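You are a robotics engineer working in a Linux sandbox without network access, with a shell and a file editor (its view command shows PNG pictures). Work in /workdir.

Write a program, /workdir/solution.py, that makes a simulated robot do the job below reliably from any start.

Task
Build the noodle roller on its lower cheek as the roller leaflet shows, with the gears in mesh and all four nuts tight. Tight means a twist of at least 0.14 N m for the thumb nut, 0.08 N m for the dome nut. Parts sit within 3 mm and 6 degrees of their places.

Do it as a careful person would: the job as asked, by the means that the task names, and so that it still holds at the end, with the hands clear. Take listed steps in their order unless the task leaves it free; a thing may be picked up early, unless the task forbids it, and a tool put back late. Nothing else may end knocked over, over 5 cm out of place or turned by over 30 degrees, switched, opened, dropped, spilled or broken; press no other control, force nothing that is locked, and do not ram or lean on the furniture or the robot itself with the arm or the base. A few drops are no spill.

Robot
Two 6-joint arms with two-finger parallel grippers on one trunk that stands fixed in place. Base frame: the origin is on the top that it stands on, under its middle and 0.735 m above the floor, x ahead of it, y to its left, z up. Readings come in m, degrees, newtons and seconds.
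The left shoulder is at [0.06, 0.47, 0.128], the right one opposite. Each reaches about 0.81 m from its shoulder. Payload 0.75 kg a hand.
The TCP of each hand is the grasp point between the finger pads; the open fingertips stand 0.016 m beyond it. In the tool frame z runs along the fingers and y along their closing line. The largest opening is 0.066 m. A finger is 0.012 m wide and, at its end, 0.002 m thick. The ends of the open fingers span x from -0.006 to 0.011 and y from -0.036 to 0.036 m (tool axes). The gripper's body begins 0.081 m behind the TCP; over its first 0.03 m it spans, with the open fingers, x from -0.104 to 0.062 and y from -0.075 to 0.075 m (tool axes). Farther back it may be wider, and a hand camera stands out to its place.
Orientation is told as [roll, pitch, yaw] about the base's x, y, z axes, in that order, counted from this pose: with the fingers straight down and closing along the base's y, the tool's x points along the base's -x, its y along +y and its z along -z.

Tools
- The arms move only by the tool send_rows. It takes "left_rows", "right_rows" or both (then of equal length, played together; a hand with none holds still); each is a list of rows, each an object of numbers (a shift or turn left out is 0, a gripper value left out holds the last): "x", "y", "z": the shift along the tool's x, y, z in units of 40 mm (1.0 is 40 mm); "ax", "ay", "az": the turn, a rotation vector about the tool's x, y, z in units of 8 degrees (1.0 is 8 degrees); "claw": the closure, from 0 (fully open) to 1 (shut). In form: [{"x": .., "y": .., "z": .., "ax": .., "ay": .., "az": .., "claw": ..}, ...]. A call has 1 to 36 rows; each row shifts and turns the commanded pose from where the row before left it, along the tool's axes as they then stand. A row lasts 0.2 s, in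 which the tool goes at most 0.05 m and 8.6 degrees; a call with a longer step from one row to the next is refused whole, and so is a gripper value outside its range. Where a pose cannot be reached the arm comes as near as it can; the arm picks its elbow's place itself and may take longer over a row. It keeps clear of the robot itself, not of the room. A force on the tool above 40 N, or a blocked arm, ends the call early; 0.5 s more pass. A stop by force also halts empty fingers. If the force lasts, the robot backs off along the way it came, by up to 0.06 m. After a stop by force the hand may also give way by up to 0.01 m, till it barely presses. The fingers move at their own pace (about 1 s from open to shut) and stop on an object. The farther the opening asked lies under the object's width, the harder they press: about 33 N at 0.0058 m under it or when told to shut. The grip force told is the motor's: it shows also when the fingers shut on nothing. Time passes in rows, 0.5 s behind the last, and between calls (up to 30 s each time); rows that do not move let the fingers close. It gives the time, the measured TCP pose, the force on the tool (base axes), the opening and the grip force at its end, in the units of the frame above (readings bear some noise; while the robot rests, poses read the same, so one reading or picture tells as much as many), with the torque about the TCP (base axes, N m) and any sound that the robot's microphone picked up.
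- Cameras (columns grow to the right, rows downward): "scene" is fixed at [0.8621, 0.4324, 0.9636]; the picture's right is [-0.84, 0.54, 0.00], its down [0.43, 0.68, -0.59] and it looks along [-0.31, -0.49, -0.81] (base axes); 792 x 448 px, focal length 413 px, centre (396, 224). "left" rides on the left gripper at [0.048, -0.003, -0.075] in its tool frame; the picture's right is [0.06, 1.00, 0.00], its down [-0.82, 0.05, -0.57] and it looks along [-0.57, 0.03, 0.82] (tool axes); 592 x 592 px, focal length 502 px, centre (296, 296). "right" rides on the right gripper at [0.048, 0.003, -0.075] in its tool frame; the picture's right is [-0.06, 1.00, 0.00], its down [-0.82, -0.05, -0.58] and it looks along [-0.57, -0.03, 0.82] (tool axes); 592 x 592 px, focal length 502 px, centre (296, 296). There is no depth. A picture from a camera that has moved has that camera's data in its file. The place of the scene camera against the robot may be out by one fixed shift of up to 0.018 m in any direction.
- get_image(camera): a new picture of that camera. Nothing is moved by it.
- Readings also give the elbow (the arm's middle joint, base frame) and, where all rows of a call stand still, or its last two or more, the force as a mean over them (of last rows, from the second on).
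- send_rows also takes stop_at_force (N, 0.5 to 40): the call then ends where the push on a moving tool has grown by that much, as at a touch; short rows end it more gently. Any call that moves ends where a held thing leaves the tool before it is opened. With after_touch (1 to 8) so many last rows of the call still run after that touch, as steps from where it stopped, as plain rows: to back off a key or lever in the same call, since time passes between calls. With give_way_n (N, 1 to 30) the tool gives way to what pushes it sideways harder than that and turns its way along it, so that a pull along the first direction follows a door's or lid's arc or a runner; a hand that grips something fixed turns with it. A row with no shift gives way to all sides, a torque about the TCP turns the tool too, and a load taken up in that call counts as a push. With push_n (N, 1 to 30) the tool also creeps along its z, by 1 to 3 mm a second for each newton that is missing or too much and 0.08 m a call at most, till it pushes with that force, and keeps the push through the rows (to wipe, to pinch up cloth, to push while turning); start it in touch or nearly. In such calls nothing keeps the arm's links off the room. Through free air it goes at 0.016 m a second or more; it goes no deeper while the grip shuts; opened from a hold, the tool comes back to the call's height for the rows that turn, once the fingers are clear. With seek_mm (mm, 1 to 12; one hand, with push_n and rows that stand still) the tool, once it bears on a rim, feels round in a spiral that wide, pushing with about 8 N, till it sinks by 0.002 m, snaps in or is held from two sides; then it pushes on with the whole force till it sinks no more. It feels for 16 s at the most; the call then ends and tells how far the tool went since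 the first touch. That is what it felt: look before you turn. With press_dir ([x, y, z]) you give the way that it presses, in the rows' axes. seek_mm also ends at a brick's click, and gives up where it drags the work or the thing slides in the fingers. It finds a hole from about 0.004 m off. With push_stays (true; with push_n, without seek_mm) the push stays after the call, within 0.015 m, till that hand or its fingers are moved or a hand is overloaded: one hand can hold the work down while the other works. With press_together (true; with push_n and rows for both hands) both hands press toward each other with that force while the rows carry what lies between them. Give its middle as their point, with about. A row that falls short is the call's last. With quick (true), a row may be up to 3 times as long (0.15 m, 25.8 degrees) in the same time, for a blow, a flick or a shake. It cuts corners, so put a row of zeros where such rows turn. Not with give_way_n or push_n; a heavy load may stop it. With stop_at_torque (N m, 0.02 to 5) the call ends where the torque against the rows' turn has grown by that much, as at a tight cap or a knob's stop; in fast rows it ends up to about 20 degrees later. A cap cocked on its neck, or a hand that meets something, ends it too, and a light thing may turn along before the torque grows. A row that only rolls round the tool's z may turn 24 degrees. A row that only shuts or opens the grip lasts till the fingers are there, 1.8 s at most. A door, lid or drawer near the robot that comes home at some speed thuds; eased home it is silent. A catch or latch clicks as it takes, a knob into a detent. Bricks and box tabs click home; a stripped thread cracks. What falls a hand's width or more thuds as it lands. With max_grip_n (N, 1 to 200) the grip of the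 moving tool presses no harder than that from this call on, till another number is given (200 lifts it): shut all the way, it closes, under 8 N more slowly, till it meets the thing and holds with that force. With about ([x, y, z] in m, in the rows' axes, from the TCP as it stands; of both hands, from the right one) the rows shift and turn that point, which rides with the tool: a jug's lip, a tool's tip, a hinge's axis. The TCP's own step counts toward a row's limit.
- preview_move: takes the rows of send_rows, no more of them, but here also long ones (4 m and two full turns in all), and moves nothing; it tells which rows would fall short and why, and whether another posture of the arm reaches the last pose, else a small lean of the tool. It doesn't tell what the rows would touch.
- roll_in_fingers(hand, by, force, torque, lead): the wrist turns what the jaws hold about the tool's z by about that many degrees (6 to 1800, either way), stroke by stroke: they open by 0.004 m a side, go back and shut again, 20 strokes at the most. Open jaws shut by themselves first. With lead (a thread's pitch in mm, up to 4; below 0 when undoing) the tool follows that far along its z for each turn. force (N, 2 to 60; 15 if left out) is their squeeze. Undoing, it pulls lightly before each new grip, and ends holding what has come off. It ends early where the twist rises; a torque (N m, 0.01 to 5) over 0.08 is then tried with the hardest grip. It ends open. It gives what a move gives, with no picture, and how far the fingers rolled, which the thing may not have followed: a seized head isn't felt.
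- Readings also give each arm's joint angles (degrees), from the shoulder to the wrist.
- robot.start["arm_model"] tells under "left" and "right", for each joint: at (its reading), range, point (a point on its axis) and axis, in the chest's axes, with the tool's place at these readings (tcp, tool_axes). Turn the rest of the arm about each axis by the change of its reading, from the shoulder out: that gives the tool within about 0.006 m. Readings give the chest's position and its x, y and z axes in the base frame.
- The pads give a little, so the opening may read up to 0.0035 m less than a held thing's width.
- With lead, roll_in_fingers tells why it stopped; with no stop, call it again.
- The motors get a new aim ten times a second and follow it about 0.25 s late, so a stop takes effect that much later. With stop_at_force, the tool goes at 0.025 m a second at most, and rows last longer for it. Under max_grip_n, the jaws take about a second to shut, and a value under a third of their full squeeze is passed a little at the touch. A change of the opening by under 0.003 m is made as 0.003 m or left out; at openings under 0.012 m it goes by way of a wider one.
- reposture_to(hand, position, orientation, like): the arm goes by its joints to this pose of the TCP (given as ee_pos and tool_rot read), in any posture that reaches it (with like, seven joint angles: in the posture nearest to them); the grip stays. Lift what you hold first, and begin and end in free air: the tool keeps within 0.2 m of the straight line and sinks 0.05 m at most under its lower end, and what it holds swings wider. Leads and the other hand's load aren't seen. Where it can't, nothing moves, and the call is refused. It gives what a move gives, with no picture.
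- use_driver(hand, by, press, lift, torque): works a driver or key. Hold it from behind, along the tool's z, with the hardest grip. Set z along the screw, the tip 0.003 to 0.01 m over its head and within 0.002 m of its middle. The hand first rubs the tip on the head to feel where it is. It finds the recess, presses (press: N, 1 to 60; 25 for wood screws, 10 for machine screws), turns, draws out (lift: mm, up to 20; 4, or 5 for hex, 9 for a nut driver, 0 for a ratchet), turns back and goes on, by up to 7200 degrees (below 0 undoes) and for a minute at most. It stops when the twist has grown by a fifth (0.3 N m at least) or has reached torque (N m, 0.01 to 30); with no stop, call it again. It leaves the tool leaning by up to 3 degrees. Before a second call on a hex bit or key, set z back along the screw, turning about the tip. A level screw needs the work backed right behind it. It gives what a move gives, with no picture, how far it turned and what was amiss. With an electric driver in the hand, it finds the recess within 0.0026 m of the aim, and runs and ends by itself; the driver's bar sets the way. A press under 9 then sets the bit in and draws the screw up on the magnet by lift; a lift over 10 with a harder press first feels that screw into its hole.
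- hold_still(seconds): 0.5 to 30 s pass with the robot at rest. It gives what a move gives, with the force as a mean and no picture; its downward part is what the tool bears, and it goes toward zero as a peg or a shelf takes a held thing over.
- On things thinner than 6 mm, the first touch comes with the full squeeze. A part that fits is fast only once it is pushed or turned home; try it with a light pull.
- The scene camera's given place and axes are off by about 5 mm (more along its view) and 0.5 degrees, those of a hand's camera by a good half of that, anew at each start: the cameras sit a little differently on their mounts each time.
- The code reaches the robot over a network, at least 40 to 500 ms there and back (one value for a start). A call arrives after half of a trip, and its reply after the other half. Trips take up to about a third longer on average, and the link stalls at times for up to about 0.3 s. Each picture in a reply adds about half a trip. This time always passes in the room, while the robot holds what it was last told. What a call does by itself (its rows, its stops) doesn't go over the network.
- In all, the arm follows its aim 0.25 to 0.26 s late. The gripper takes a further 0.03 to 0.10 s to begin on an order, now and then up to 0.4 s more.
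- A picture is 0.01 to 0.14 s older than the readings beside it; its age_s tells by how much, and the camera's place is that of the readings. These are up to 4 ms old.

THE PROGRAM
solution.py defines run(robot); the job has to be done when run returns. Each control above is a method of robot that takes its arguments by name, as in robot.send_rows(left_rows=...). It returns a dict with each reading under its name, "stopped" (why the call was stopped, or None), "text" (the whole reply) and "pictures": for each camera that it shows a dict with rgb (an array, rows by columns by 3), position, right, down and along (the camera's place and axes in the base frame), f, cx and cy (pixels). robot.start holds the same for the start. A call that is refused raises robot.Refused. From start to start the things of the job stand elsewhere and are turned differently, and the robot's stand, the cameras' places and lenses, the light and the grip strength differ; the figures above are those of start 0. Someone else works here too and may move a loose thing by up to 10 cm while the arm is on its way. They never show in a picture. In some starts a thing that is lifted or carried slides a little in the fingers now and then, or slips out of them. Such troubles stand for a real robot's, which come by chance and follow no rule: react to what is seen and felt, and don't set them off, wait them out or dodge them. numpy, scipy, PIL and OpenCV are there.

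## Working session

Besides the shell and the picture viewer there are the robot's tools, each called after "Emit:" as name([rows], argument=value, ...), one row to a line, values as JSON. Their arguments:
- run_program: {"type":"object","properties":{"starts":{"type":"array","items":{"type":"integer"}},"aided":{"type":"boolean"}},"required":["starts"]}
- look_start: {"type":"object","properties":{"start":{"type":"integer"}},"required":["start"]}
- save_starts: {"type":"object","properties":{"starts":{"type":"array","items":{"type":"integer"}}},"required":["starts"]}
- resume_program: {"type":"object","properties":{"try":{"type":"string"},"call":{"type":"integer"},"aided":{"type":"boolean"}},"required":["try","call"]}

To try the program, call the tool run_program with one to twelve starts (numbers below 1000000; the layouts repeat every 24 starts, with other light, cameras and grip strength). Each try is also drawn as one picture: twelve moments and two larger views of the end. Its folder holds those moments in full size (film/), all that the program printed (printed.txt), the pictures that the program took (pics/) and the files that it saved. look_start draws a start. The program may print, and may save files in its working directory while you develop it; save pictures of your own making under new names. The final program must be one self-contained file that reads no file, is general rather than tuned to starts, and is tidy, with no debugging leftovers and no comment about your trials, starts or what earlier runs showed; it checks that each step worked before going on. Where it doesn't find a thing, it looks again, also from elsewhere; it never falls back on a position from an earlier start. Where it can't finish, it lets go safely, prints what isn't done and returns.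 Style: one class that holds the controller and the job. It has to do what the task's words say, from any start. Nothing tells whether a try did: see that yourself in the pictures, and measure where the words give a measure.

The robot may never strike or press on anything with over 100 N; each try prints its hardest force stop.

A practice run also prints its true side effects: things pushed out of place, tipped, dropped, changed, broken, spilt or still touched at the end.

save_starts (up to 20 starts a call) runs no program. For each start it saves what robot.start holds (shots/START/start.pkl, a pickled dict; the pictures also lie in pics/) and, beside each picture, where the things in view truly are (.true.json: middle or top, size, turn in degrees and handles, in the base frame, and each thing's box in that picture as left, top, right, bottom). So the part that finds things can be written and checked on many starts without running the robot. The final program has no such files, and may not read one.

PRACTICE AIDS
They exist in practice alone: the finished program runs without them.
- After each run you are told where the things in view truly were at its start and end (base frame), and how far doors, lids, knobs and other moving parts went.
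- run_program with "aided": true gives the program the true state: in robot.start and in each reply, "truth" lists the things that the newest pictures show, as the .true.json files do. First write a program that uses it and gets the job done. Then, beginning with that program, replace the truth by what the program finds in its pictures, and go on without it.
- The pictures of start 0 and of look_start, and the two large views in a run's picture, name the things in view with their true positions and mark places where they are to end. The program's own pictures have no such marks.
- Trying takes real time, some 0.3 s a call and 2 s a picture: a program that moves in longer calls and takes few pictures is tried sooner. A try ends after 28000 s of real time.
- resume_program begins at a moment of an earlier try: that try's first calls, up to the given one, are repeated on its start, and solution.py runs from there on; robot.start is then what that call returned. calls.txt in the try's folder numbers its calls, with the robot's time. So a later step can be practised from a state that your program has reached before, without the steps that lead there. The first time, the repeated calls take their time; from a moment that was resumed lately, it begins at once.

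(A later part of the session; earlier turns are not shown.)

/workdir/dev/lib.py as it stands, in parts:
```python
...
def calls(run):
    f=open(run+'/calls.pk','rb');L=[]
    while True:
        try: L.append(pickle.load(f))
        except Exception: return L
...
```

View /workdir/tmp/a.jpg

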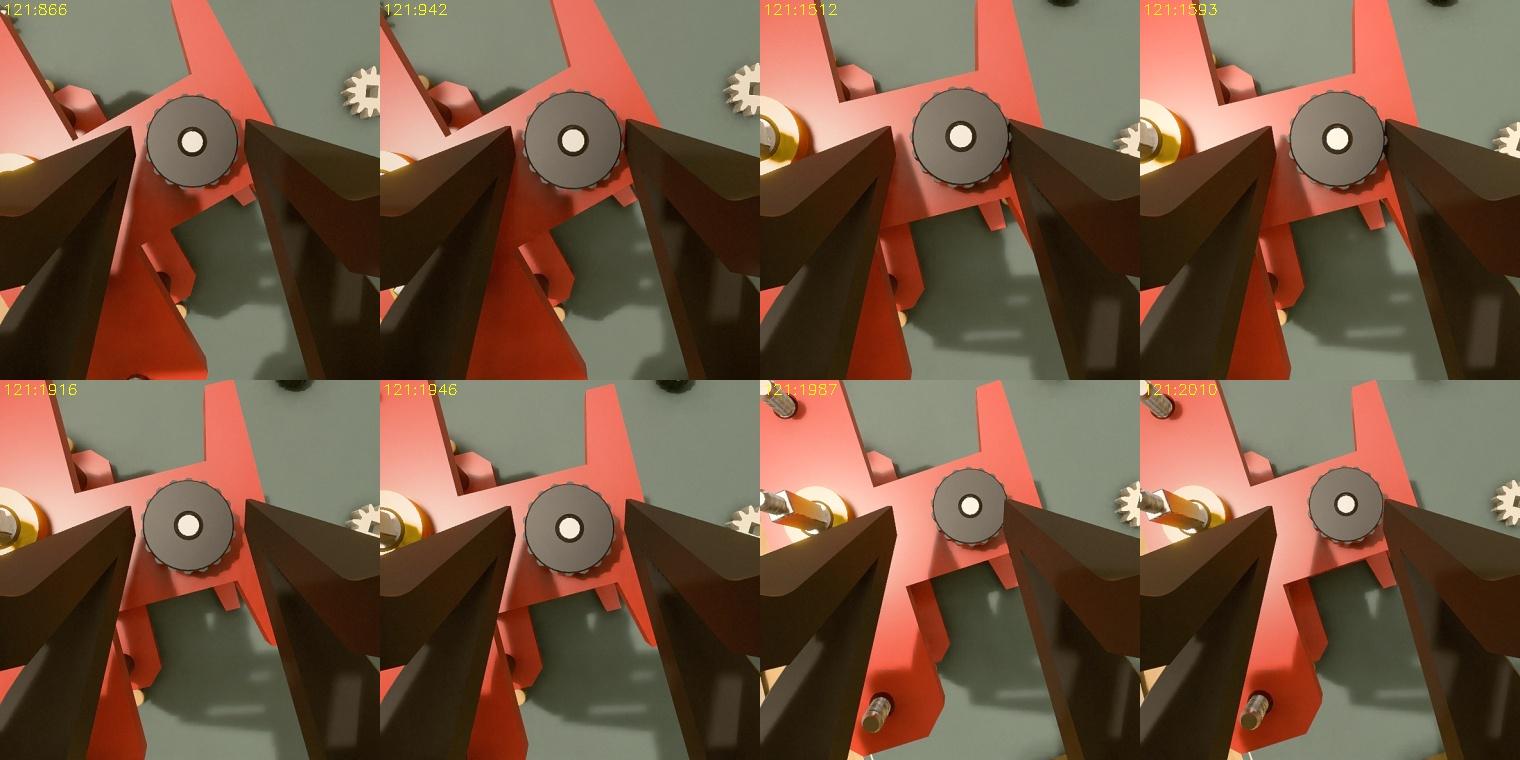

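```bash
cd /workdir; cat tmp/tt.py; python3 tmp/tt.py '02[4-7]_*' thumb 260 | grep -E " (2[5-9]|[34][0-9]) c" | head -30; grep -n "^screw\|screw " runs/026_start73/printed.txt | head
```

```text
import re,glob,sys,numpy as np
nums=lambda s:[float(x) for x in re.findall(r'-?\d+\.?\d*(?:e-?\d+)?',s)]
want=sys.argv[2]
for f in sorted(glob.glob('runs/%s*/log.txt'%sys.argv[1])):
    o='';T=[];kind=None
    for l in open(f):
        m=re.match(r'\[(\d+) (\d+)s\] +(.*)',l)
        if not m: continue
        c,t=int(m[1]),m[3]
        if t.startswith('seated'): kind='dome' if 'dome' in t else 'thumb' if 'thumb' in t else None
        if kind!=want: continue
        if t.startswith('screw '): o+='\n  L%d '%nums(t)[0]
        if t.startswith('roll'): T.append(nums(t)[0])
        if t.startswith('height'):
            h=nums(t)[2]
            if T and h<2: o+='(%dx%d..%d) '%(len(T),np.median(T),T[-1])
            T=[]
            if h<2: o+='h%.1f '%h
        if t.startswith('stroke'): b=nums(t)[2];new=1
        if t.startswith('twist'):
            v=nums(t)
            if new: o+='|b%g d%d w%.1f: '%(b,v[1],v[2]);new=0
            o+='%d '%v[0]
    print(f[14:-8],re.sub(r'(h-?\d+\.\d ){3,}','hh ',o)[:int(sys.argv[3])])
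```

```bash
cd /workdir; grep -n "def nut_stance" -B45 -A50 src/f_planning.py; grep -n "def settle" -B22 -A32 src/d_control.py; grep -n "THREADS =" -A3 src/*.py
```

```text
157-    def stroke(self, nut, stance, height, solids, firm=False):
158-        """The best stroke for a nut at this height: a tool pose, and the angles between which it can turn clockwise.
159-
160-        A light stroke rolls the wrist; a firm one swings the whole hand round the nut's own axis.
161-        """
162-        def leeway(angles):
163-            swung = about(self.seat_pose(nut)[:3, 3], spin("z", -angles)) @ tool
164-            tools, reached = swung if firm else tool @ spin("z", angles), 0
165-            for angle, joints, slope in zip(angles, self.solve(arm, tools), np.abs(tools[:, 2, 1])):
166-                if (slope > min(0.3, (2 * bite - 7 * MM) / width) or self.margin(arm, joints) < 0
167-                        or self.room(arm, joints + SAG, solids, width + JAW_PLAY, caution=0.5) < 0):
168-                    break
169-                reached = angle
170-            return reached
171-
172-        arm, width = stance.arm, THREADS[nut.kind].width
173-        turns, best = np.linspace(0, 24 if firm else 47, 9), Record(worth=0, length=0)
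174-        for bite in BITES:
175-            if best.length < 2 * turns[-1]:
176-                tool = self.over_nut(nut, stance.attitude, height, bite) @ shift(-(2.5 if firm else 1.5) * MM)
177-                first, last = leeway(-turns), leeway(turns)
178-                worth = (last - first) * (bite + 10 * MM)
179-                if worth > best.worth:
180-                    best = Record(worth=worth, tool=tool, first=first, last=last, length=last - first)
181-        return best
182-
183-    def upright_attitudes(self, nut):
184-        """For each arm and several directions, the least lean at which it reaches the nut; the least come first."""
185-        found, leans = [], np.arange(0, 50)
186-        for arm, swing in product(self.arms.values(), (0, -15, 15, -30, 30, -50, 50)):
187-            attitudes = leaning(heading(nut.pose[:3, 3] - placed(arm.base, arm.shoulder)) + swing, leans)
188-            tools = self.over_nut(nut, attitudes, 0, 8 * MM) @ spin("z", 180)
189-            elbow = self.solve(arm, tools)[:, 2] - max(arm.offsets[2], 0)
190-            raised = self.solve(arm, shift(z=8 * MM) @ tools @ shift(z=-HOVER))
191-            for index in np.flatnonzero((elbow > np.where(leans < 10, 55, 34)) & (self.margin(arm, raised) > 0))[:1]:
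192-                found.append((leans[index] + abs(swing) / 50, arm, attitudes[index]))
193-        return sorted(found, key=lambda entry: entry[0])
194-
195-    def knob_hold(self, arm, more_solids):
196-        """A hand's best grip on the crank's knob; its cost is infinite if there is none."""
197-        (crank,) = self.fitted("crank")
198-        holds = self.stance(arm, crank.pose @ KNOB.tools, KNOB.width + JAW_PLAY, self.solids() + more_solids, LIFT)
199-        cost, index = self.easiest(holds)
200-        return Record(cost=cost, arm=arm, tool=KNOB.tools[index or 0], joints=holds.joints[index or 0])
201-
202:    def nut_stance(self, nut, bound=np.inf):
203-        """How a hand best stands over a nut, and for the dome nut how the other one holds the crank meanwhile."""
204-        best = Record(cost=bound, arm=None)
205-        for cost, arm, attitude in self.upright_attitudes(nut):
206-            solids, hold = self.solids(nut), None
207-            if nut.kind == "dome nut" and cost + 11 < best.cost:
208-                tool = self.over_nut(nut, attitude, 0, 8 * MM)
209-                rolling = solids_at(tool, ROLLING_HAND) + self.body(arm, self.solve(arm, tool))[-1:]
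210-                hold = self.knob_hold(self.other(arm), rolling)
211-                cost += hold.cost
212-                solids += self.body(hold.arm, hold.joints, KNOB.width + JAW_PLAY)
213-            for roll in (180, 0, 135, 225, 90, 270, 45, 315):
214-                stance = Record(arm=arm, attitude=attitude @ spin("z", roll), hold=hold, rise=MM, twists=[],
215-                                drags=[WRIST_DRAG] * 3, cost=cost + 4 * abs(np.sin(np.radians(roll))))
216-                if stance.cost + 11 < best.cost and abs(stance.attitude[2, 1]) < 0.15:
217-                    light, firm = (self.stroke(nut, stance, 0, solids, firm).worth for firm in (False, True))
218-                    stance.cost += 20 / light + 2 / firm + self.misgiving(stance.attitude) if light * firm else np.inf
219-                    best = min(best, stance, key=lambda option: option.cost)
220-        return best
221-
222-    def handier_crank(self, nut, bound):
223-        """How far from its place the crank should stand to bring the dome nut's cost under the bound; or None."""
224-        (crank,), best = self.fitted("crank"), None
225-        standing = crank.pose
226-        for aside in (0, 40, -40):
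227-            crank.pose = standing @ spin("z", yaw_of(crank.seat.pose) + aside - yaw_of(crank.home))
228-            stance = self.nut_stance(nut, bound)
229-            if stance.arm:
230-                bound, best = stance.cost, aside
231-        crank.pose = standing
232-        return best
153-    def line(self, arm, poses, point):
154-        """Joint angles for tool poses; a sticky joint is left alone where the others can place the point."""
155-        path, weights = [self.joints(arm)], 1 / np.r_[[np.radians(0.35)] * 3, 0.1 * MM, 0.1 * MM, 0.4 * MM]
156-        for exact in self.solve(arm, np.array(poses)):
157-            slopes, kept, best = jacobian(arm, exact, point) * weights[:, None], np.zeros(6, bool), exact
158-            for joint in (2, 0, 1):
159-                kept[joint] = True
160-                change = (path[-1] - exact) * kept
161-                change[~kept] = np.linalg.lstsq(slopes[:, ~kept], -slopes @ change, rcond=None)[0]
162-                kept[joint] = norm(slopes @ change) < 1.5
163-                best = exact + change if kept[joint] else best
164-            path.append(best)
165-        return path[1:]
166-
167-    def glide(self, arm, goal, step=8 * MM, point=FINGERTIP, push=None):
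168-        """Goes to a pose, a point of the tool moving straight in steps of at most this length."""
169-        start = self.tool(arm) @ shift(*point)
170-        change = untwist(inverse(start) @ goal @ shift(*point))
171-        count = int(max(norm(change[3:]), 0.15 * norm(change[:3])) / step) + 1
172-        poses = [start @ twist(change * (k + 1) / count) @ shift(*-point) for k in range(count)]
173-        self.follow(arm, self.line(arm, poses, point), push, point)
174-
175:    def settle(self, arm, goal, point=FINGERTIP):
176-        """Corrects the tool's pose until the sticky joints are right and a point of the tool is in its place."""
177-        held_up = 0
178-        for attempt in range(9):
179-            wanted = self.line(arm, [goal], point)[0] - self.joints(arm)
180-            miss = placed(goal, point) - placed(self.tool(arm), point)
181-            if norm(miss) < (0.9 + attempt / 10) * MM and (attempt > 3 or np.abs(wanted[STICKY]).max() < 0.06):
182-                return
183-            held_up = held_up + 1 if miss[2] < -4.5 * MM else 0
184-            if held_up > 3:
185-                raise Trouble(f"the {arm.hand} hand has come down on something")
186-            self.glide(arm, goal, point=point)
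187-
188-    def jaws(self, arm, opening, **options):
189-        self.send(arm, [opening], **options)
190-
191-    def open_for(self, arm, tool, width):
192-        """Opens the jaws as far beyond a part's width as there is room for in a pose."""
193-        joints, solids = self.solve(arm, tool), self.obstacles(arm)
194-        roomy = (width + play for play in (0.018, 0.012) if self.room(arm, joints, solids, width + play) > 0)
195-        self.jaws(arm, next(roomy, width + JAW_PLAY), max_grip_n=200)
196-
197-    # ------------------------------------------------------------ keeping clear
198-
199-    def solids(self, *skipped):
200-        """Everything that stands on the table."""
201-        return self.fixtures + [solid for part in self.parts if not part.holder and all(part is not s for s in skipped)
202-                                for solid in solids_at(part.pose, part.shape.solids)]
203-
204-    def body(self, arm, joints=None, opening=None):
205-        joints = self.joints(arm) if joints is None else joints
206-        return solids_at(arm.base, arm_solids(arm, joints, opening or arm.width))
207-
src/b_shapes.py:195:THREADS = {"thumb nut": Record(pitch=1.25 * MM, top=15 * MM, width=27 * MM, twist=0.14),
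src/b_shapes.py-196-           "dome nut": Record(pitch=1.0 * MM, top=11.4 * MM, width=21.6 * MM, twist=0.08)}
src/b_shapes.py-197-THREAD_START = 3.5 * MM
src/b_shapes.py-198-BITES = np.array([13, 10, 8.5, 7, 5.5]) * MM
```

```bash
cd /workdir; python3 tmp/tt.py '02[4-7]_*' thumb 3000 | awk '/^[0-9a-z]/{n=$1} /^  L/{print n, $0}' | grep -E " L(2[2-9]|[34][0-9]) " | cut -c1-420 | head -24; sed -n 845,925p runs/029_start121/calls.txt | awk '{printf "%s ", $2-p; p=$2} END{print ""}'; grep -n "def misgiving" -A6 src/f_planning.py src/d_control.py; grep -n "WRIST_DRAG\|^MISHAPS\|^LIFT\|^HOVER\|JAW_PLAY =" src/*.py | head
```

```text
45   L22 (12x152..151) h1.4 (11x164..133) h-0.2 |b10 d90 w25.5: 50 80 33 105 50 262 |b10 d90 w25.8: 263 316 297 214 255 387 h-0.5 
48   L25 (10x174..176) h-3.0 (2x137..184) h0.5 |b10 d93 w26.0: 136 79 90 80 |b10 d93 w26.0: 43 124 73 92 |b10 d93 w26.0: 33 65 118 124 |b10 d93 w26.0: 123 64 66 82 (4x158..208) h0.2 |b10 d93 w25.6: 147 185 302 392 h-0.2 
50   L44 (15x200..262) h1.7 (2x266..320) h1.2 (14x257..165) h1.1 (14x211..88) h0.6 (13x194..130) h-0.1 (6x216..224) h-0.1 |b8.5 d118 w25.8: -5 131 121 |b8.5 d118 w25.5: 97 292 319 h0.0 
54   L28 (16x164..109) h1.7 (14x148..187) h0.1 (3x185..185) h-0.2 |b10 d97 w25.8: 179 330 289 221 132 |b10 d97 w25.3: 286 389 454 h-0.3 
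56   L35 (16x149..139) h-1.7 (16x162..166) h0.9 (3x164..142) h0.6 (2x126..94) h0.2 (5x134..114) h0.1 |b10 d91 w25.8: 108 -46 163 106 |b10 d91 w25.8: 91 133 126 78 |b10 d91 w25.8: 180 128 211 212 |b10 d91 w25.8: 224 191 186 338 278 h-0.2 
73   L36 (3x205..186) h1.4 (2x242..279) h1.4 (2x173..137) h1.2 (2x203..240) h1.1 (16x166..169) h-0.4 (5x151..155) h-0.4 |b8.5 d90 w25.4: 171 6 7 136 |b8.5 d90 w25.4: 87 16 114 15 |b8.5 d90 w25.4: 103 33 28 -25 |b8.5 d90 w25.4: 171 29 191 159 (5x200..200) h-0.6 |b8.5 d96 w26.0: 206 183 148 195 227 251 |b8.5 d96 w25.4: 325 402 h-0.4 
75   L35 (16x171..243) h1.9 (6x150..147) h1.5 (14x181..164) h0.4 (9x147..144) h-0.0 |b7 d90 w25.8: -22 -37 58 |b7 d90 w25.6: -31 95 81 |b7 d90 w25.2: 20 108 99 |b7 d90 w25.6: 122 338 138 (4x134..144) h-0.0 |b7 d90 w25.2: 305 267 313 256 258 h0.0 
84   L34 (10x237..214) h1.7 (6x123..105) h1.5 (16x274..208) h0.6 (13x218..205) h-0.0 |b7 d83 w25.7: 91 472 549 h-0.1 
87   L36 (16x171..152) h1.1 (16x155..146) h-0.0 |b8.5 d73 w25.8: 144 0 121 |b8.5 d73 w25.6: 97 194 182 264 |b8.5 d73 w25.4: 135 184 341 374 h-0.0 
102   L28 (13x183..150) h0.8 (8x180..197) h0.1 |b10 d90 w25.4: 83 307 309 392 h-0.1 
104   L35 (16x164..151) h-2.6 (3x157..157) h0.8 (12x156..109) h-0.1 |b10 d90 w25.8: 220 252 365 h-0.3 
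93   L22 (16x158..160) h0.6 |b10 d90 w25.7: 137 59 78 86 87 |b10 d90 w26.0: 86 161 62 81 112 |b10 d90 w25.7: 97 90 91 110 91 |b10 d90 w25.5: 86 87 82 149 107 (7x166..182) h-0.4 |b10 d90 w25.5: 275 364 359 h-0.3 
94   L27 (11x185..229) h1.0 (12x167..192) h-0.3 |b8.5 d90 w25.2: 12 8 -24 -128 40 |b8.5 d90 w25.5: -19 217 172 41 180 |b8.5 d90 w25.5: 255 301 369 h-0.1 
96   L25 (9x144..128) h2.0 (14x150..180) h-0.5 |b10 d90 w25.3: 230 247 313 437 h0.2 
98   L44 (16x178..146) h2.0 (16x195..76) h1.3 (14x174..191) h0.8 (16x224..241) h0.3 |b8.5 d103 w25.9: -13 80 -30 |b8.5 d103 w25.2: -33 9 -105 |b8.5 d103 w25.9: -35 91 -49 |b8.5 d103 w25.2: -56 81 148 (12x214..165) h-0.1 |b8.5 d103 w25.6: 35 130 228 |b8.5 d103 w25.6: 214 288 258 248 |b8.5 d103 w25.9: 102 86 298 206 |b8.5 d103 w25.9: 137 50 436 (2x197..190) h-0.1 |b8.5 d103 w25.9: 146 39 247 480 h0.1 
1439.6 1.3 1.4 1.4 1.4 1.6 1.5 0.9 1.1 1 0.8 1.8 2 1.4 1.4 1.4 1.4 1.4 1.3 1.4 1.5 1.4 1 1.1 1 0.7 1.9 1.6 1.4 1.4 1.3 1.4 1.4 1.4 1.4 1.4 1.4 2.7 2.9 2 0.2 0.1 2.8 1.4 1.4 1.4 1.4 1.3 1.4 1.4 1.4 1.4 0.9 1 1.2 0.7 1.8 2.1 1.4 1.4 1.4 1.4 1.3 1.4 1.5 1.4 1.4 0.9 1.1 1.1 0.7 1.8 2.1 1.4 1.4 1.3 1.4 1.5 1.4 1.5 1.4 
src/f_planning.py:4:    def misgiving(self, tools):
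src/f_planning.py-5-        """What it costs to try attitudes of the hand again that have led to mishaps in this step."""
src/f_planning.py-6-        return sum(4.0 * ((tools[..., :3, :3] * failed[:3, :3]).sum((-1, -2)) > 2.85) for failed in self.failures[1:])
src/f_planning.py-7-
src/f_planning.py-8-    def stance(self, arm, tools, opening, solids, rise):
src/f_planning.py-9-        """Joint angles for tool poses that the hand has to leave straight upward, and what speaks against each."""
src/f_planning.py-10-        joints, raised = self.solve(arm, tools), self.solve(arm, shift(z=rise) @ tools)
src/a_geometry.py:123:WRIST_DRAG = 0.09
src/d_control.py:9:LIFT, HOVER, JAW_PLAY, BERTH = 25 * MM, 18 * MM, 7 * MM, 14 * MM
src/d_control.py:13:MISHAPS, MOST_MOVES = 5, 16
src/f_planning.py:215:                                drags=[WRIST_DRAG] * 3, cost=cost + 4 * abs(np.sin(np.radians(roll))))
```

```bash
cd /workdir; n=$(grep -n "screw right 36\|screw left 36" runs/026_start73/log.txt | head -1 | cut -d: -f1); tail -n +$n runs/026_start73/log.txt | grep -E "stroke|twist|screw" | head -48 | cut -c1-110; awk 'NR>=1 {d=$2-p; p=$2; if ($1>=815 && $1<=1020 || $1>=1395 && $1<=1500|| $1>=1850) printf "%s%.1f ", ($4=="get_image"?"\n["$1"]i":""), d} END{print ""}' runs/029_start121/calls.txt
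```

```text
[429 686s] screw right 36 c80
[440 710s] stroke -29 23 bite 10.0 q3 35 rise 1.0
[460 773s] stroke -23 23 bite 8.5 q3 36 rise 1.7
[481 831s] stroke -23 23 bite 7.0 q3 38 rise 2.0
[493 862s] stroke -11 11 bite 7.0 q3 38 rise 3.0
[500 873s] stroke -11 11 bite 7.0 q3 37 rise 1.2
[520 918s] stroke -11 11 bite 7.0 q3 38 rise 2.4
[540 962s] stroke -11 11 bite 7.0 q3 38 rise 1.2
[547 974s] stroke -11 11 bite 7.0 q3 37 rise 2.6
[553 984s] stroke -11 11 bite 7.0 q3 38 rise 0.8
[559 994s] stroke -11 11 bite 7.0 q3 36 rise 2.4
[565 1004s] stroke -11 11 bite 7.0 q3 37 rise 0.8
[585 1051s] stroke -11 11 bite 7.0 q3 37 rise 2.0
[595 1070s] stroke -6 21 bite 8.5 q3 30 rise 2.3
[597 1073s]  twist 171 - 90 w25.4 [-0.36 -0.61 -0.7 ]
[598 1074s]  twist 6 - 90 w25.4 [-0.71 -0.87 -0.7 ]
[599 1075s]  twist 7 - 90 w25.4 [-0.68 -0.91 -0.86]
[600 1076s]  twist 136 - 90 w25.4 [-0.75 -0.87 -0.85]
[602 1080s] stroke -6 21 bite 8.5 q3 29 rise 2.3
[604 1083s]  twist 87 - 90 w25.4 [-0.39 -0.69 -0.4 ]
[605 1084s]  twist 16 - 90 w25.4 [-0.76 -0.85 -0.47]
[606 1084s]  twist 114 - 90 w25.4 [-0.8  -0.71 -0.41]
[607 1085s]  twist 15 - 90 w25.4 [-0.96 -0.62 -0.47]
[609 1089s] stroke -6 21 bite 8.5 q3 29 rise 2.3
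[611 1092s]  twist 103 - 90 w25.4 [-0.49 -0.78 -0.49]
[612 1093s]  twist 33 - 90 w25.4 [-0.58 -0.95 -0.63]
[613 1094s]  twist 28 - 90 w25.4 [-0.66 -0.86 -0.55]
[614 1095s]  twist -25 - 90 w25.4 [-0.9  -0.85 -0.68]
[616 1099s] stroke -6 21 bite 8.5 q3 29 rise 2.3
[618 1101s]  twist 171 - 90 w25.4 [-0.63 -0.76 -0.86]
[619 1102s]  twist 29 - 90 w25.4 [-0.86 -0.8  -1.12]
[620 1103s]  twist 191 - 90 w25.4 [-1.06 -0.84 -0.75]
[621 1104s]  twist 159 - 90 w25.4 [-1.08 -0.73 -0.8 ]
[625 1110s] stroke -11 11 bite 7.0 q3 38 rise 2.3
[635 1131s] stroke -6 21 bite 8.5 q3 30 rise 0.9
[637 1133s]  twist 206 - 96 w26.0 [-0.48 -0.39 -0.52]
[638 1134s]  twist 183 - 96 w25.8 [-0.53  0.09 -0.39]
[639 1135s]  twist 148 - 96 w25.6 [-0.33  0.51 -0.7 ]
[640 1136s]  twist 195 - 96 w25.4 [ 0.13  0.67 -0.64]
[641 1136s]  twist 227 - 96 w25.4 [ 0.43  0.71 -0.59]
[642 1137s]  twist 251 - 96 w25.4 [ 0.65  0.79 -0.84]
[646 1144s] stroke -6 21 bite 8.5 q3 29 rise 0.9
[648 1146s]  twist 325 - 96 w25.4 [-0.27 -0.33 -0.37]
[649 1147s]  twist 402 - 96 w25.4 [-0.57 -0.41 -0.38]
[678 1190s] CHECK screw
[678 1190s] screw left 15 c29
[689 1210s] stroke -41 41 bite 13.0 q3 33 rise 1.0
[697 1231s] stroke -47 47 bite 10.0 q3 33 rise 0.1
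1.4 1.4 1.4 1.4 1.4 1.3 1.4 1.4 1.0 1.0 0.7 1.8 2.1 1.6 1.4 1.3 1.4 1.4 1.4 1.4 1.4 1.3 1.0 1.0 0.9 0.9 1.8 2.2 1.4 1.4 1.5 1.3 1.4 1.4 1.4 1.6 1.5 0.9 1.1 1.0 0.8 1.8 2.0 1.4 1.4 1.4 1.4 1.4 1.3 1.4 1.5 1.4 1.0 1.1 1.0 0.7 1.9 1.6 1.4 1.4 1.3 1.4 1.4 1.4 1.4 1.4 1.4 2.7 2.9 2.0 
[885]i0.2 
[886]i0.1 2.8 1.4 1.4 1.4 1.4 1.3 1.4 1.4 1.4 1.4 0.9 1.0 1.2 0.7 1.8 2.1 1.4 1.4 1.4 1.4 1.3 1.4 1.5 1.4 1.4 0.9 1.1 1.1 0.7 1.8 2.1 1.4 1.4 1.3 1.4 1.5 1.4 1.5 1.4 1.3 1.0 1.0 1.0 0.8 1.8 2.0 1.4 1.4 1.4 1.4 1.4 1.4 1.4 1.4 1.4 1.0 1.0 1.0 0.7 1.8 1.7 1.4 1.3 1.4 1.5 1.4 1.4 1.4 1.5 1.4 2.8 1.9 3.2 1.6 
[961]i0.0 
[962]i0.2 3.0 1.4 1.4 1.4 1.4 1.4 1.4 1.3 1.5 1.4 1.0 1.0 0.9 0.8 1.8 2.1 1.3 1.4 1.4 1.4 1.4 1.4 1.3 1.4 1.4 0.9 1.0 1.0 0.8 2.3 2.1 1.3 1.4 1.5 1.4 1.3 1.4 1.4 1.4 1.4 0.9 0.9 0.8 1.0 1.8 2.3 1.3 1.5 1.4 1.4 1.4 1.3 1.4 1.4 1.4 1.6 1.0 0.9 1.4 1.4 1.3 1.4 1.5 1.4 1.6 1.3 1.0 1.0 1.1 0.9 1.4 2.3 2.0 3.1 1.6 1.6 1.6 1.6 1.6 1.5 1.6 1.6 1.4 1.4 1.4 1.3 1.4 1.4 1.4 1.6 1.3 1.4 2.0 1.0 0.9 1.0 1.0 2.2 2.1 1.4 1.4 1.3 1.4 1.4 1.4 1.4 1.4 1.4 2.9 1.2 
[1447]i0.1 
[1448]i0.1 3.0 1.4 1.4 1.3 1.4 1.4 1.4 1.4 1.3 1.4 1.0 1.0 0.9 1.0 0.8 2.2 2.3 1.5 1.4 1.4 1.4 1.5 1.4 1.3 1.4 1.4 1.0 0.8 0.7 1.0 1.0 0.9 1.8 2.3 1.4 1.3 1.4 1.4 1.4 1.4 1.4 1.4 1.4 1.0 1.0 1.0 0.9 0.8 2.2 2.3 1.4 1.4 
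[1850]i0.1 
[1851]i0.1 3.2 1.4 1.4 1.4 1.4 1.4 1.4 1.4 1.4 1.4 1.7 1.4 1.4 1.4 1.3 1.4 1.4 1.4 1.4 1.4 3.5 3.3 2.5 1.6 
[1876]i0.1 
[1877]i0.1 2.9 1.4 1.3 1.4 1.4 1.4 1.3 1.4 1.5 1.4 1.0 1.0 0.9 1.3 0.8 1.8 2.3 1.4 1.3 1.4 1.5 1.4 1.4 1.4 1.3 1.4 1.0 0.8 0.7 0.9 1.1 1.0 2.0 2.2 1.4 1.5 1.4 2.1 1.5 
[1917]i0.1 
[1918]i0.1 3.3 1.7 1.4 1.4 1.4 1.4 1.4 1.4 1.4 1.4 1.8 1.5 1.4 1.3 1.6 1.5 1.5 1.4 1.4 2.3 1.5 
[1940]i0.0 
[1941]i0.1 3.5 1.6 1.4 1.4 1.4 1.3 1.4 1.4 1.4 1.4 1.7 1.6 1.4 1.4 3.9 5.3 
```

```bash
cd /workdir; sed -n 1,152p src/d_control.py
```

```text
# ---------------------------------------------------------------- the job

SURVEY = [(30, 50, 15, 0), (-10, -20, 35, 10), (-50, 190, 15, 0), (-70, 370, 15, 0), (70, 390, 15, 0),
          (220, 370, 10, 10), (220, 200, 10, 15), (210, 30, 10, 20), (40, 30, 0, 35), (220, 120, -25, 35),
          (210, 330, 25, 30), (40, 400, 30, 25), (-70, 340, -20, 25), (-30, 150, -30, 30)]
POSTS = [(0, 0.3), (-30, 0.3), (0, 0.36), (-30, 0.38)]
LIFT, HOVER, JAW_PLAY, BERTH = 25 * MM, 18 * MM, 7 * MM, 14 * MM
REGRIP_COST, TIGHT_COST, SWING_COST, HOPELESS = 8.0, 25.0, 25.0, 120.0
ASIDES = np.array([0, 0, 1.2, -1.2, 2.2, -2.2]) * MM
LIKELY_SHARE, SURE_SHARE = 0.59, 0.67
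MISHAPS, MOST_MOVES = 5, 16
WARNINGS = ("out of reach", "leant on something")
ASSEMBLY_MIDDLE = np.array([15, 0, 95]) * MM


class Trouble(Exception):
    """A step did not work."""


class RollerBuilder:
    def __init__(self, robot):
        self.robot = robot
        self.arms, self.parts, self.views, self.fixtures = {}, [], [], list(FIXTURES)
        self.assembly, self.stances, self.failures = np.eye(4), {}, []
        self.in_work, self.last_moved, self.chance = [], None, np.random.default_rng(0)
        for hand in HANDS:
            model = robot.start["arm_model"][hand]
            self.arms[hand] = Record(
                hand=hand, shoulder=np.round(robot.start["chest position"], 3) + model["point"][1], base=np.eye(4),
                offsets=np.zeros(6), friction=np.zeros((6, 2)), doubt=FRICTION_DOUBT, held=None)
        self.read(robot.start)
        for hand, arm in self.arms.items():
            arm.aim = forward(arm, arm.told)
            arm.mount = inverse(arm.aim) @ picture_pose(robot.start["pictures"][hand])

    # ------------------------------------------------------------ moving

    def read(self, reply):
        """Takes over a reply's readings; the tool's pose sharpens the rounded joint angles."""
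        self.reply = reply
        for hand, arm in self.arms.items():
            told = np.delete(reply[f"{hand}_joint angles"], 2)
            tool = forward(arm, told)
            turn = Rotation.from_euler("xyz", reply[f"{hand}_tool_rot"], degrees=True).as_matrix() * (-1, 1, -1)
            miss = np.r_[Rotation.from_matrix(turn @ tool[:3, :3].T).as_rotvec(), reply[f"{hand}_ee_pos"] - tool[:3, 3]]
            weights = 1 / np.repeat([6e-4, 0.12 * MM], 3)
            slopes = jacobian(arm, told) * weights[:, None]
            arm.told = told + np.linalg.solve(slopes.T @ slopes + np.eye(6) / 0.03 ** 2, slopes.T @ (miss * weights))
            arm.width, arm.squeeze = reply[f"{hand}_width"], reply[f"{hand}_grip_force"]

    @staticmethod
    def joints(arm):
        return arm.told + arm.offsets

    def other(self, arm):
        return self.arms[HANDS[arm.hand == "left"]]

    def tool(self, arm):
        return arm.base @ forward(arm, self.joints(arm))

    @staticmethod
    def solve(arm, poses):
        return backward(arm, inverse(arm.base) @ poses)

    @staticmethod
    def margin(arm, joints):
        return np.minimum(joint_margin(joints), joint_margin(joints - arm.offsets))

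    @staticmethod
    def rows_to(arm, aim):
        """Rows that command a pose in the base frame, or else an opening of the jaws."""
        if np.isscalar(aim):
            return [{"claw": float(np.clip(1 - aim / 0.066, 0, 1))}]
        rows, start, change = [], arm.aim, untwist(inverse(arm.aim) @ aim)
        fastest = 8.4 if norm(np.delete(change, 2)) > 1e-7 else 23.9
        for share in np.linspace(0, 1, 2 + int(max(np.divide(gap(start, aim), (0.045, fastest)))))[1:]:
            step = untwist(inverse(arm.aim) @ start @ twist(change * share))
            values = np.r_[np.degrees(step[:3]) / 8, step[3:] / 0.04].round(5)
            rows.append(dict(zip(("ax", "ay", "az", "x", "y", "z"), values.tolist())))
            arm.aim = arm.aim @ twist(step)
        return rows

    def send(self, arm, aims, **options):
        """Commands a series of poses and openings."""
        self.last_moved, rows = arm, [row for aim in aims for row in self.rows_to(arm, aim)]
        for first in range(0, len(rows), 36):
            self.read(self.robot.send_rows(**{f"{arm.hand}_rows": rows[first:first + 36]}, **options))
            warnings = [words for words in WARNINGS if words in self.reply["text"] and "x" in rows[-1]]
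            amiss = self.reply["stopped"] or ", ".join(warnings)
            if amiss:
                arm.aim, arm.in_step, self.other(arm).in_step = forward(arm, arm.told), False, False
                raise Trouble(f"the {arm.hand} arm reported: {amiss}")

    def synchronise(self, arm):
        """Makes the commanded pose known again by commanding it outright; for free air only."""
        turn = Rotation.from_matrix(arm.aim[:3, :3] * (-1, 1, -1)).as_euler("xyz", degrees=True)
        self.read(self.robot.reposture_to(hand=arm.hand, position=arm.aim[:3, 3].tolist(), orientation=turn.tolist(),
                                          like=np.insert(arm.told, 2, 0).tolist()))
        arm.in_step = True

    def regain(self, arm):
        """After a stop: rises a little from where the hand has got to."""
        if not arm.in_step:
            arm.aim = shift(z=3 * MM) @ self.aim_for(arm, self.joints(arm))
            self.synchronise(arm)

    @staticmethod
    def aim_for(arm, joints, slack=0, push=0):
        """The pose to command: as far past the joint angles as weight and friction hold each joint back.

        slack tells how each joint is moving, from -1 to 1; push is the downward force that the tool is to exert.
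        """
        lever = jacobian(arm, joints, (0, 0, -0.1))[5]
        lead = LEAD + LEAD_PER_LEVER * lever + (DEAD_BAND - BAND_PER_LEVER * lever) * slack
        lead += (arm.friction[:, 0] * (1 - slack) + arm.friction[:, 1] * (1 + slack)) / 2
        lead -= np.degrees(push * jacobian(arm, joints, FINGERTIP * (0, 0, 1))[5]) / STIFFNESS
        return forward(arm, joints - arm.offsets + lead)

    def follow(self, arm, path, push=None, point=FINGERTIP):
        """Runs through joint angles. Without a push the tool is in free air, and the friction is learnt.

        In free air a nearly straight arm comes to rest at a sure height only while it stretches, so it ends
        by righting the tool a little about a point.
        """
        slopes = jacobian(arm, path[-1], point)
        stretch = np.linalg.solve(slopes, np.r_[0.7 * slopes[:3, 1], 0, 0, 0])
        if push is None and stretch[2] < -1:
            path = [*path[:-1], *(path[-1] - back * (stretch + SAG / 4) for back in (2, 2, 1, 0))]
        start = before = self.joints(arm)
        slack, aims = np.zeros(6), []
        for joints in path:
            slack, before = np.clip(slack + (joints - before) / LEAST_MOTION, -1, 1), joints
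            aims.append(self.aim_for(arm, joints, slack, push or 0))
        self.send(arm, aims)
        miss = before - self.joints(arm)
        miss -= stretch * (stretch @ miss) / (stretch @ stretch + 1)
        if push is None and np.abs(miss).max() < 1.8:
            self.learn(arm, slack, miss, np.maximum(np.abs(self.joints(arm) - start), np.ptp(path, axis=0) - 0.5))

    @staticmethod
    def learn(arm, slack, miss, motion):
        """Kalman step for how far each joint has to be overdriven backward and forward."""
        forgotten = min(1.0, 0.03 + motion[:5].max() / 50)
        doubt, ways = arm.doubt + forgotten * (FRICTION_DOUBT - arm.doubt), np.c_[1 - slack, 1 + slack] / 2
        driven, stuck = ~STICKY | (np.abs(slack) > 0.8), STICKY & (motion < 0.03)
        shared = (doubt * ways[:, None]).sum(2)
        gain = shared * (driven / ((shared * ways).sum(1) + AIM_NOISE ** 2))[:, None]
        arm.friction = np.clip(arm.friction + gain * (miss + 0.15 * slack * stuck)[:, None], -1, 1)
        arm.doubt = doubt - (gain * ~stuck[:, None])[:, :, None] * shared[:, None]
```

```bash
cd /workdir; cat > tmp/st.py <<'E'
import glob,numpy as np
for f in sorted(glob.glob('runs/02[679]_*/calls.txt')):
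    L=[l.split() for l in open(f) if l[0].isdigit()]
    t=np.array([float(l[1]) for l in L]);d=np.diff(t);out=[];k=0
    for i,x in enumerate(d):
        if 1.15<x<1.75 and L[i+1][3]=='send_rows':k+=1
        else:
            if k>=8: out.append(i)
            k=0
    print(f[5:-10],'L',int(f[14:-10])%24,len(out),out[:14])
E
python3 tmp/st.py; awk '{d=$2-p; p=$2; if ($1>=588 && $1<=625) printf "%s%.1f ", ($4=="get_image"?"\n["$1"]i":""), d} END{print ""}' runs/026_start73/calls.txt;  awk '{d=$2-p; p=$2; if ($1>=395 && $1<=815) printf "%s%.1f ", ($4=="get_image"?"\n["$1"]i":""), d} END{print ""}' runs/029_start121/calls.txt | grep -v "i0.[0-9] $"; cat runs/029_start121/pics/942_right.json | head -c 600
```

```text
026_start73 L 1 1 [962]
026_start75 L 3 0 []
026_start77 L 5 1 [405]
026_start79 L 7 1 [293]
026_start81 L 9 2 [379, 644]
026_start83 L 11 1 [205]
026_start84 L 12 1 [1023]
026_start86 L 14 3 [130, 380, 417]
026_start87 L 15 2 [949, 1288]
026_start88 L 16 0 []
026_start89 L 17 3 [480, 512, 741]
026_start90 L 18 0 []
027_start100 L 4 1 [914]
027_start106 L 10 3 [951, 980, 997]
027_start109 L 13 3 [427, 856, 940]
027_start91 L 19 4 [977, 993, 1013, 1039]
027_start92 L 20 1 [375]
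027_start94 L 22 1 [915]
027_start98 L 2 11 [446, 993, 1059, 1077, 1087, 1123, 1139, 1186, 1351, 1421, 1449]
029_start116 L 20 2 [678, 896]
029_start117 L 21 17 [362, 493, 518, 558, 573, 605, 629, 645, 665, 704, 718, 873, 884, 897]
029_start118 L 22 3 [200, 243, 252]
029_start119 L 23 0 []
029_start120 L 0 3 [319, 878, 944]
029_start121 L 1 82 [449, 460, 563, 578, 606, 629, 644, 659, 703, 732, 758, 773, 791, 821]
029_start122 L 2 1 [1242]
029_start123 L 3 12 [1212, 1230, 1247, 1262, 1310, 1325, 1342, 1359, 1377, 1393, 1407, 1425]
029_start124 L 4 4 [962, 997, 1022, 1093]
029_start125 L 5 1 [886]
029_start126 L 6 4 [459, 545, 592, 652]
029_start127 L 7 0 []
2.2 3.1 2.2 1.6 
[592]i0.0 
[593]i0.1 3.4 1.4 1.5 1.0 1.0 1.0 0.9 1.9 2.2 1.6 1.0 0.9 1.0 0.8 1.8 2.3 1.6 1.0 0.9 1.0 0.8 1.8 2.3 1.4 1.0 0.9 1.0 0.8 1.8 2.0 1.4 1.4 
1.2 1.1 1.2 1.2 0.8 1.0 1.3 
[403]i0.1 7.3 2.2 1.1 2.5 0.8 
[409]i0.1 1.1 0.8 1.2 1.6 
[414]i0.0 3.2 1.6 
[418]i0.1 2.6 1.5 1.2 0.8 1.0 1.9 
[426]i0.1 5.7 1.2 1.2 6.2 
[432]i0.1 4.2 1.4 1.5 1.3 1.4 1.4 1.4 1.6 1.6 1.4 1.3 1.4 1.4 1.4 1.4 1.3 1.4 1.4 1.0 2.4 1.4 1.4 1.5 1.5 1.6 1.5 1.4 1.4 1.4 1.1 2.0 1.8 2.3 1.4 1.3 1.4 1.5 1.6 1.4 1.8 1.8 2.2 1.4 1.4 1.4 1.1 1.8 1.8 1.7 1.3 1.6 1.4 1.6 3.3 3.0 1.6 
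[490]i0.1 3.5 2.8 3.6 1.7 
[496]i0.1 3.2 3.2 3.4 3.1 3.6 3.4 4.3 3.9 3.6 1.8 
[508]i0.1 3.2 2.0 1.4 1.3 1.4 1.4 1.4 3.7 4.1 4.3 3.7 3.1 1.1 
[523]i0.1 3.3 1.4 1.5 1.6 1.3 3.3 2.9 1.6 
[533]i0.1 3.2 1.4 1.3 1.4 1.4 2.8 3.4 1.3 
[543]i0.1 3.2 1.4 1.4 1.4 1.5 3.2 3.9 3.9 1.6 
[554]i0.2 3.1 1.4 1.3 1.5 1.4 1.4 1.6 1.3 1.4 1.4 3.3 3.7 1.6 
[569]i0.1 3.2 1.4 1.4 1.6 1.5 1.4 1.5 1.4 1.4 1.4 3.1 3.7 3.2 3.2 3.3 3.3 3.7 4.3 3.3 3.8 4.4 3.2 3.6 3.7 4.0 2.6 2.0 
[598]i0.2 2.9 1.4 1.4 1.4 1.4 1.4 1.4 1.4 1.4 2.3 3.1 4.0 3.2 3.0 3.1 3.5 2.0 2.5 3.2 1.6 
[620]i0.1 2.8 1.4 1.4 1.4 1.4 1.3 1.4 1.5 1.4 1.3 2.7 2.2 1.6 
[635]i0.1 2.7 1.4 1.4 1.4 1.3 1.4 1.4 1.4 1.4 1.3 2.9 2.7 2.2 
[650]i0.1 3.0 1.3 1.4 1.4 1.4 1.3 1.5 1.4 1.4 1.4 2.3 2.3 2.7 3.1 2.9 3.3 2.7 3.1 3.4 2.9 2.5 3.2 3.6 3.6 2.5 3.1 1.6 
[679]i0.1 2.9 1.5 1.4 1.4 1.5 1.4 1.8 1.4 1.3 1.6 2.4 2.6 1.6 
[694]i0.1 3.0 1.6 1.4 1.3 1.4 1.4 1.4 1.3 1.4 1.4 2.9 2.2 3.1 3.5 2.5 3.0 3.5 3.1 2.9 3.0 2.7 2.4 3.1 2.0 2.5 3.4 1.2 
[723]i0.1 3.0 1.3 1.5 1.4 1.4 1.3 1.4 1.4 1.4 1.4 2.8 2.2 2.2 
[738]i0.1 3.5 1.4 
[742]i0.1 3.6 1.4 1.6 1.5 1.3 1.6 1.5 1.7 1.4 1.4 1.4 1.4 1.4 1.4 1.5 1.4 1.4 3.2 3.7 1.2 
[764]i0.1 2.8 1.5 1.4 1.4 1.4 1.4 1.3 1.4 1.4 1.4 3.3 2.2 3.1 2.2 3.3 1.6 
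[782]i0.1 2.9 1.5 1.4 1.4 1.3 1.4 1.4 1.4 1.4 1.3 2.5 2.6 3.2 3.1 2.0 2.7 2.2 2.5 2.6 2.0 2.3 2.6 2.2 2.7 2.2 2.1 1.2 
[811]i0.1 2.9 1.4 1.3 1.4 
{"position": [0.5421, -0.0309, 0.2325], "right": [0.8495, -0.5275, 0.0105], "down": [-0.5259, -0.845, 0.0965], "along": [-0.0419, -0.0876, -0.9952], "f": 502.5, "cx": 296.0, "cy": 296.0, "age_s": 0.026}
```

```bash
cd /workdir; ls -la runs/027_start98; cat dev/replay.py | head -60; awk -F'[][ ]' '$2>=1045 && $2<=1142' runs/027_start98/log.txt | grep -v " roll" | cut -c1-130 | head -40; grep -n "^STICKY\|^LEAD\|^DEAD_BAND\|^SAG\|^STIFF\|^LEAST_MOTION\|^AIM_NOISE\|^FRICTION_DOUBT\|^BAND" src/*.py
```

```text
total 4892
drwxr-xr-x   4 agent agent    4096 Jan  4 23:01 .
drwxr-xr-x 145 agent agent    4096 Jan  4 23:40 ..
-rw-r--r--   1 agent agent 2693495 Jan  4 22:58 calls.pk
-rw-r--r--   1 agent agent   33148 Jan  1  1970 calls.txt
drwxr-xr-x   2 agent agent    4096 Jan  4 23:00 film
-rw-r--r--   1 agent agent 1488152 Jan  1  1970 film.png
-rw-r--r--   1 agent agent   42712 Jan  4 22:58 log.txt
-rw-r--r--   1 agent agent       0 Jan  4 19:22 printed.txt
-rw-r--r--   1 agent agent  140172 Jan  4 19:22 solution.py
-rw-r--r--   1 agent agent   16767 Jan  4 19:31 state_115.pk
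-rw-r--r--   1 agent agent   24886 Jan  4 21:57 state_1154.pk
-rw-r--r--   1 agent agent   25958 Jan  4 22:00 state_1190.pk
-rw-r--r--   1 agent agent   26518 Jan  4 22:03 state_1220.pk
-rw-r--r--   1 agent agent   27249 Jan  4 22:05 state_1248.pk
-rw-r--r--   1 agent agent   27984 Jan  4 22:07 state_1272.pk
-rw-r--r--   1 agent agent   17322 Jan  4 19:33 state_145.pk
-rw-r--r--   1 agent agent   27982 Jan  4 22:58 state_1451.pk
-rw-r--r--   1 agent agent   18055 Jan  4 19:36 state_184.pk
-rw-r--r--   1 agent agent   18786 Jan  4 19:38 state_217.pk
-rw-r--r--   1 agent agent   19881 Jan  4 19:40 state_249.pk
-rw-r--r--   1 agent agent   20443 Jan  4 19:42 state_280.pk
-rw-r--r--   1 agent agent   20994 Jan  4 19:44 state_315.pk
-rw-r--r--   1 agent agent   21724 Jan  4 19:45 state_349.pk
-rw-r--r--   1 agent agent   22284 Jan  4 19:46 state_375.pk
-rw-r--r--   1 agent agent   22837 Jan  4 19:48 state_407.pk
-rw-r--r--   1 agent agent   23939 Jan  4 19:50 state_432.pk
-rw-r--r--   1 agent agent   23779 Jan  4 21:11 state_807.pk
-rw-r--r--   1 agent agent   24494 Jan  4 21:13 state_832.pk
-rw-r--r--   1 agent agent   24339 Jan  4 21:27 state_904.pk
-rw-r--r--   1 agent agent   16007 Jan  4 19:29 state_92.pk
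-rw-r--r--   1 agent agent   24908 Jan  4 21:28 state_932.pk
-rw-r--r--   1 agent agent   25050 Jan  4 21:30 state_957.pk
drwxr-xr-x   2 agent agent   12288 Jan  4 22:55 v
# replay.py RUN from_state upto : runs the present code on logged replies and pictures (synchronised at the pictures)
exec(open('/workdir/dev/lib.py').read())
run,n0,upto=sys.argv[1],int(sys.argv[2]),int(sys.argv[3])
job=at(run,n0);L=job.L;pos=[n0]
class End(BaseException): pass
def LOG(*a,quiet=None):
    if a and a[0] in os.environ.get('L','TROUBLE,seated').split(','): print(pos[0],*a,flush=True)
def last(): return next(c[2] for c in L[pos[0]::-1] if c[0]!='get_image')
def isjaw(k): return all('x' not in r for h in HANDS for r in k.get(h+'_rows',[]))
def _move(**k):
    if pos[0]>=upto: raise End
    if isjaw(k):
        n=pos[0]+1
        while L[n][0]!='get_image' and not isjaw(L[n][1]): n+=1
        if L[n][0]!='get_image': pos[0]=n
    elif L[pos[0]+1][0]!='get_image' and not isjaw(L[pos[0]+1][1]): pos[0]+=1
    return last()
def _shot(arm):
    while L[pos[0]+1][0]!='get_image': pos[0]+=1
    pos[0]+=1;job.read(last());v=loadview(f'/workdir/runs/{run}/v/{pos[0]:04d}');v.arm=job.arms[v.arm.hand];return v
job.robot=Record(send_rows=_move,reposture_to=lambda **k:last());job.snapshot=_shot
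t=time.time()
try: job.build();print('built')
except End: print('end')
print(pos,time.time()-t)
[1052 1948s] stroke -24 24 bite 10.0 q3 42 rise -0.8
[1054 1951s]  twist 126 - 88 w25.6 [ 0.08  0.02 -0.16]
[1055 1953s]  twist 62 - 88 w25.6 [ 0.32 -0.16 -0.09]
[1056 1954s]  twist 69 - 88 w25.6 [ 0.37 -0.41 -0.17]
[1057 1955s]  twist 158 - 88 w25.6 [ 0.5  -0.68 -0.07]
[1058 1956s]  twist 107 - 88 w25.6 [ 0.64 -0.84 -0.13]
[1059 1958s]  twist 92 - 88 w25.6 [ 0.61 -1.1  -0.22]
[1070 1977s] stroke -24 24 bite 10.0 q3 42 rise -0.8
[1072 1980s]  twist 52 - 88 w25.6 [ 0.34 -0.19  0.01]
[1073 1981s]  twist 81 - 88 w25.6 [ 0.35 -0.22 -0.09]
[1074 1982s]  twist 71 - 88 w25.6 [ 0.62 -0.48 -0.22]
[1075 1983s]  twist 137 - 88 w25.6 [ 0.51 -0.65 -0.17]
[1076 1985s]  twist 145 - 88 w25.6 [ 0.47 -0.89 -0.31]
[1077 1986s]  twist 135 - 88 w25.6 [ 0.56 -1.1  -0.28]
[1088 2005s] stroke -24 24 bite 10.0 q3 43 rise -0.8
[1090 2010s]  twist 118 - 88 w25.9 [ 0.02 -0.16 -0.04]
[1091 2011s]  twist 78 - 88 w25.9 [ 0.31 -0.25 -0.09]
[1092 2012s]  twist 116 - 88 w25.9 [ 0.27 -0.42 -0.03]
[1093 2014s]  twist 98 - 88 w25.9 [ 0.33 -0.78 -0.09]
[1094 2015s]  twist 168 - 88 w25.9 [ 0.35 -0.83 -0.13]
[1095 2016s]  twist 82 - 88 w25.9 [ 0.41 -1.06 -0.19]
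[1106 2036s] stroke -24 24 bite 10.0 q3 44 rise -0.8
[1108 2039s]  twist 47 - 88 w25.2 [ 0.18 -0.17 -0.15]
[1109 2040s]  twist 79 - 88 w25.2 [ 0.37 -0.14 -0.24]
[1110 2041s]  twist 75 - 88 w25.2 [ 0.29 -0.38 -0.2 ]
[1111 2042s]  twist 123 - 88 w25.2 [ 0.36 -0.59 -0.28]
[1112 2044s]  twist 157 - 88 w25.2 [ 0.44 -0.78 -0.12]
[1113 2045s]  twist 190 - 88 w25.2 [ 0.47 -0.98  0.09]
[1124 2064s] stroke -47 47 bite 8.5 q3 46 rise -0.8
[1129 2074s] see [ 0.22  0.16  0.   -0.09  0.02  0.1 ] 0.54 A [-0.12  0.09  0.93  0.45  0.76 -0.17] O [-0.33  0.63 -0.19] M [-0.  
[1129 2074s] height [ 0.17 -0.11 -1.16] was 0.0
[1139 2093s] stroke -24 24 bite 10.0 q3 44 rise -1.8
[1141 2096s]  twist 190 - 86 w25.6 [ 0.07  0.06 -0.  ]
[1142 2097s]  twist 174 - 86 w25.6 [ 0.11 -0.01  0.16]
src/a_geometry.py:112:DEAD_BAND, BAND_PER_LEVER = np.array([0.22, 0.1, 0.53, 0.15, 0.13, 0.3]), np.array([0, 72, 0, 0, 0, 0])
src/a_geometry.py:113:LEAD, LEAD_PER_LEVER = np.array([0, 0.33, 0.3, 0, 0, 0]), np.array([0, 167, 170, 170, 170, 0])
src/a_geometry.py:114:FRICTION_DOUBT = np.array([[[1, tie], [tie, 1]] for tie in (0.5, 0.3, 0.3, 0.8, 0.8, 0.8)]) * np.array(
src/a_geometry.py:116:AIM_NOISE = np.array([0.08, 0.12, 0.2, 0.25, 0.22, 0.25])
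src/a_geometry.py:117:STIFFNESS = np.array([1.4, 4.2, 4.1, 0.7, 1.5, 0.28])
src/a_geometry.py:118:STICKY = np.arange(6) < 3
src/a_geometry.py:119:LEAST_MOTION = np.array([0.025, 0.025, 0.035, 0.1, 0.07, 0.2])
src/a_geometry.py:120:SAG = np.array([0, 0.25, 0, 0, 0, 0])
```

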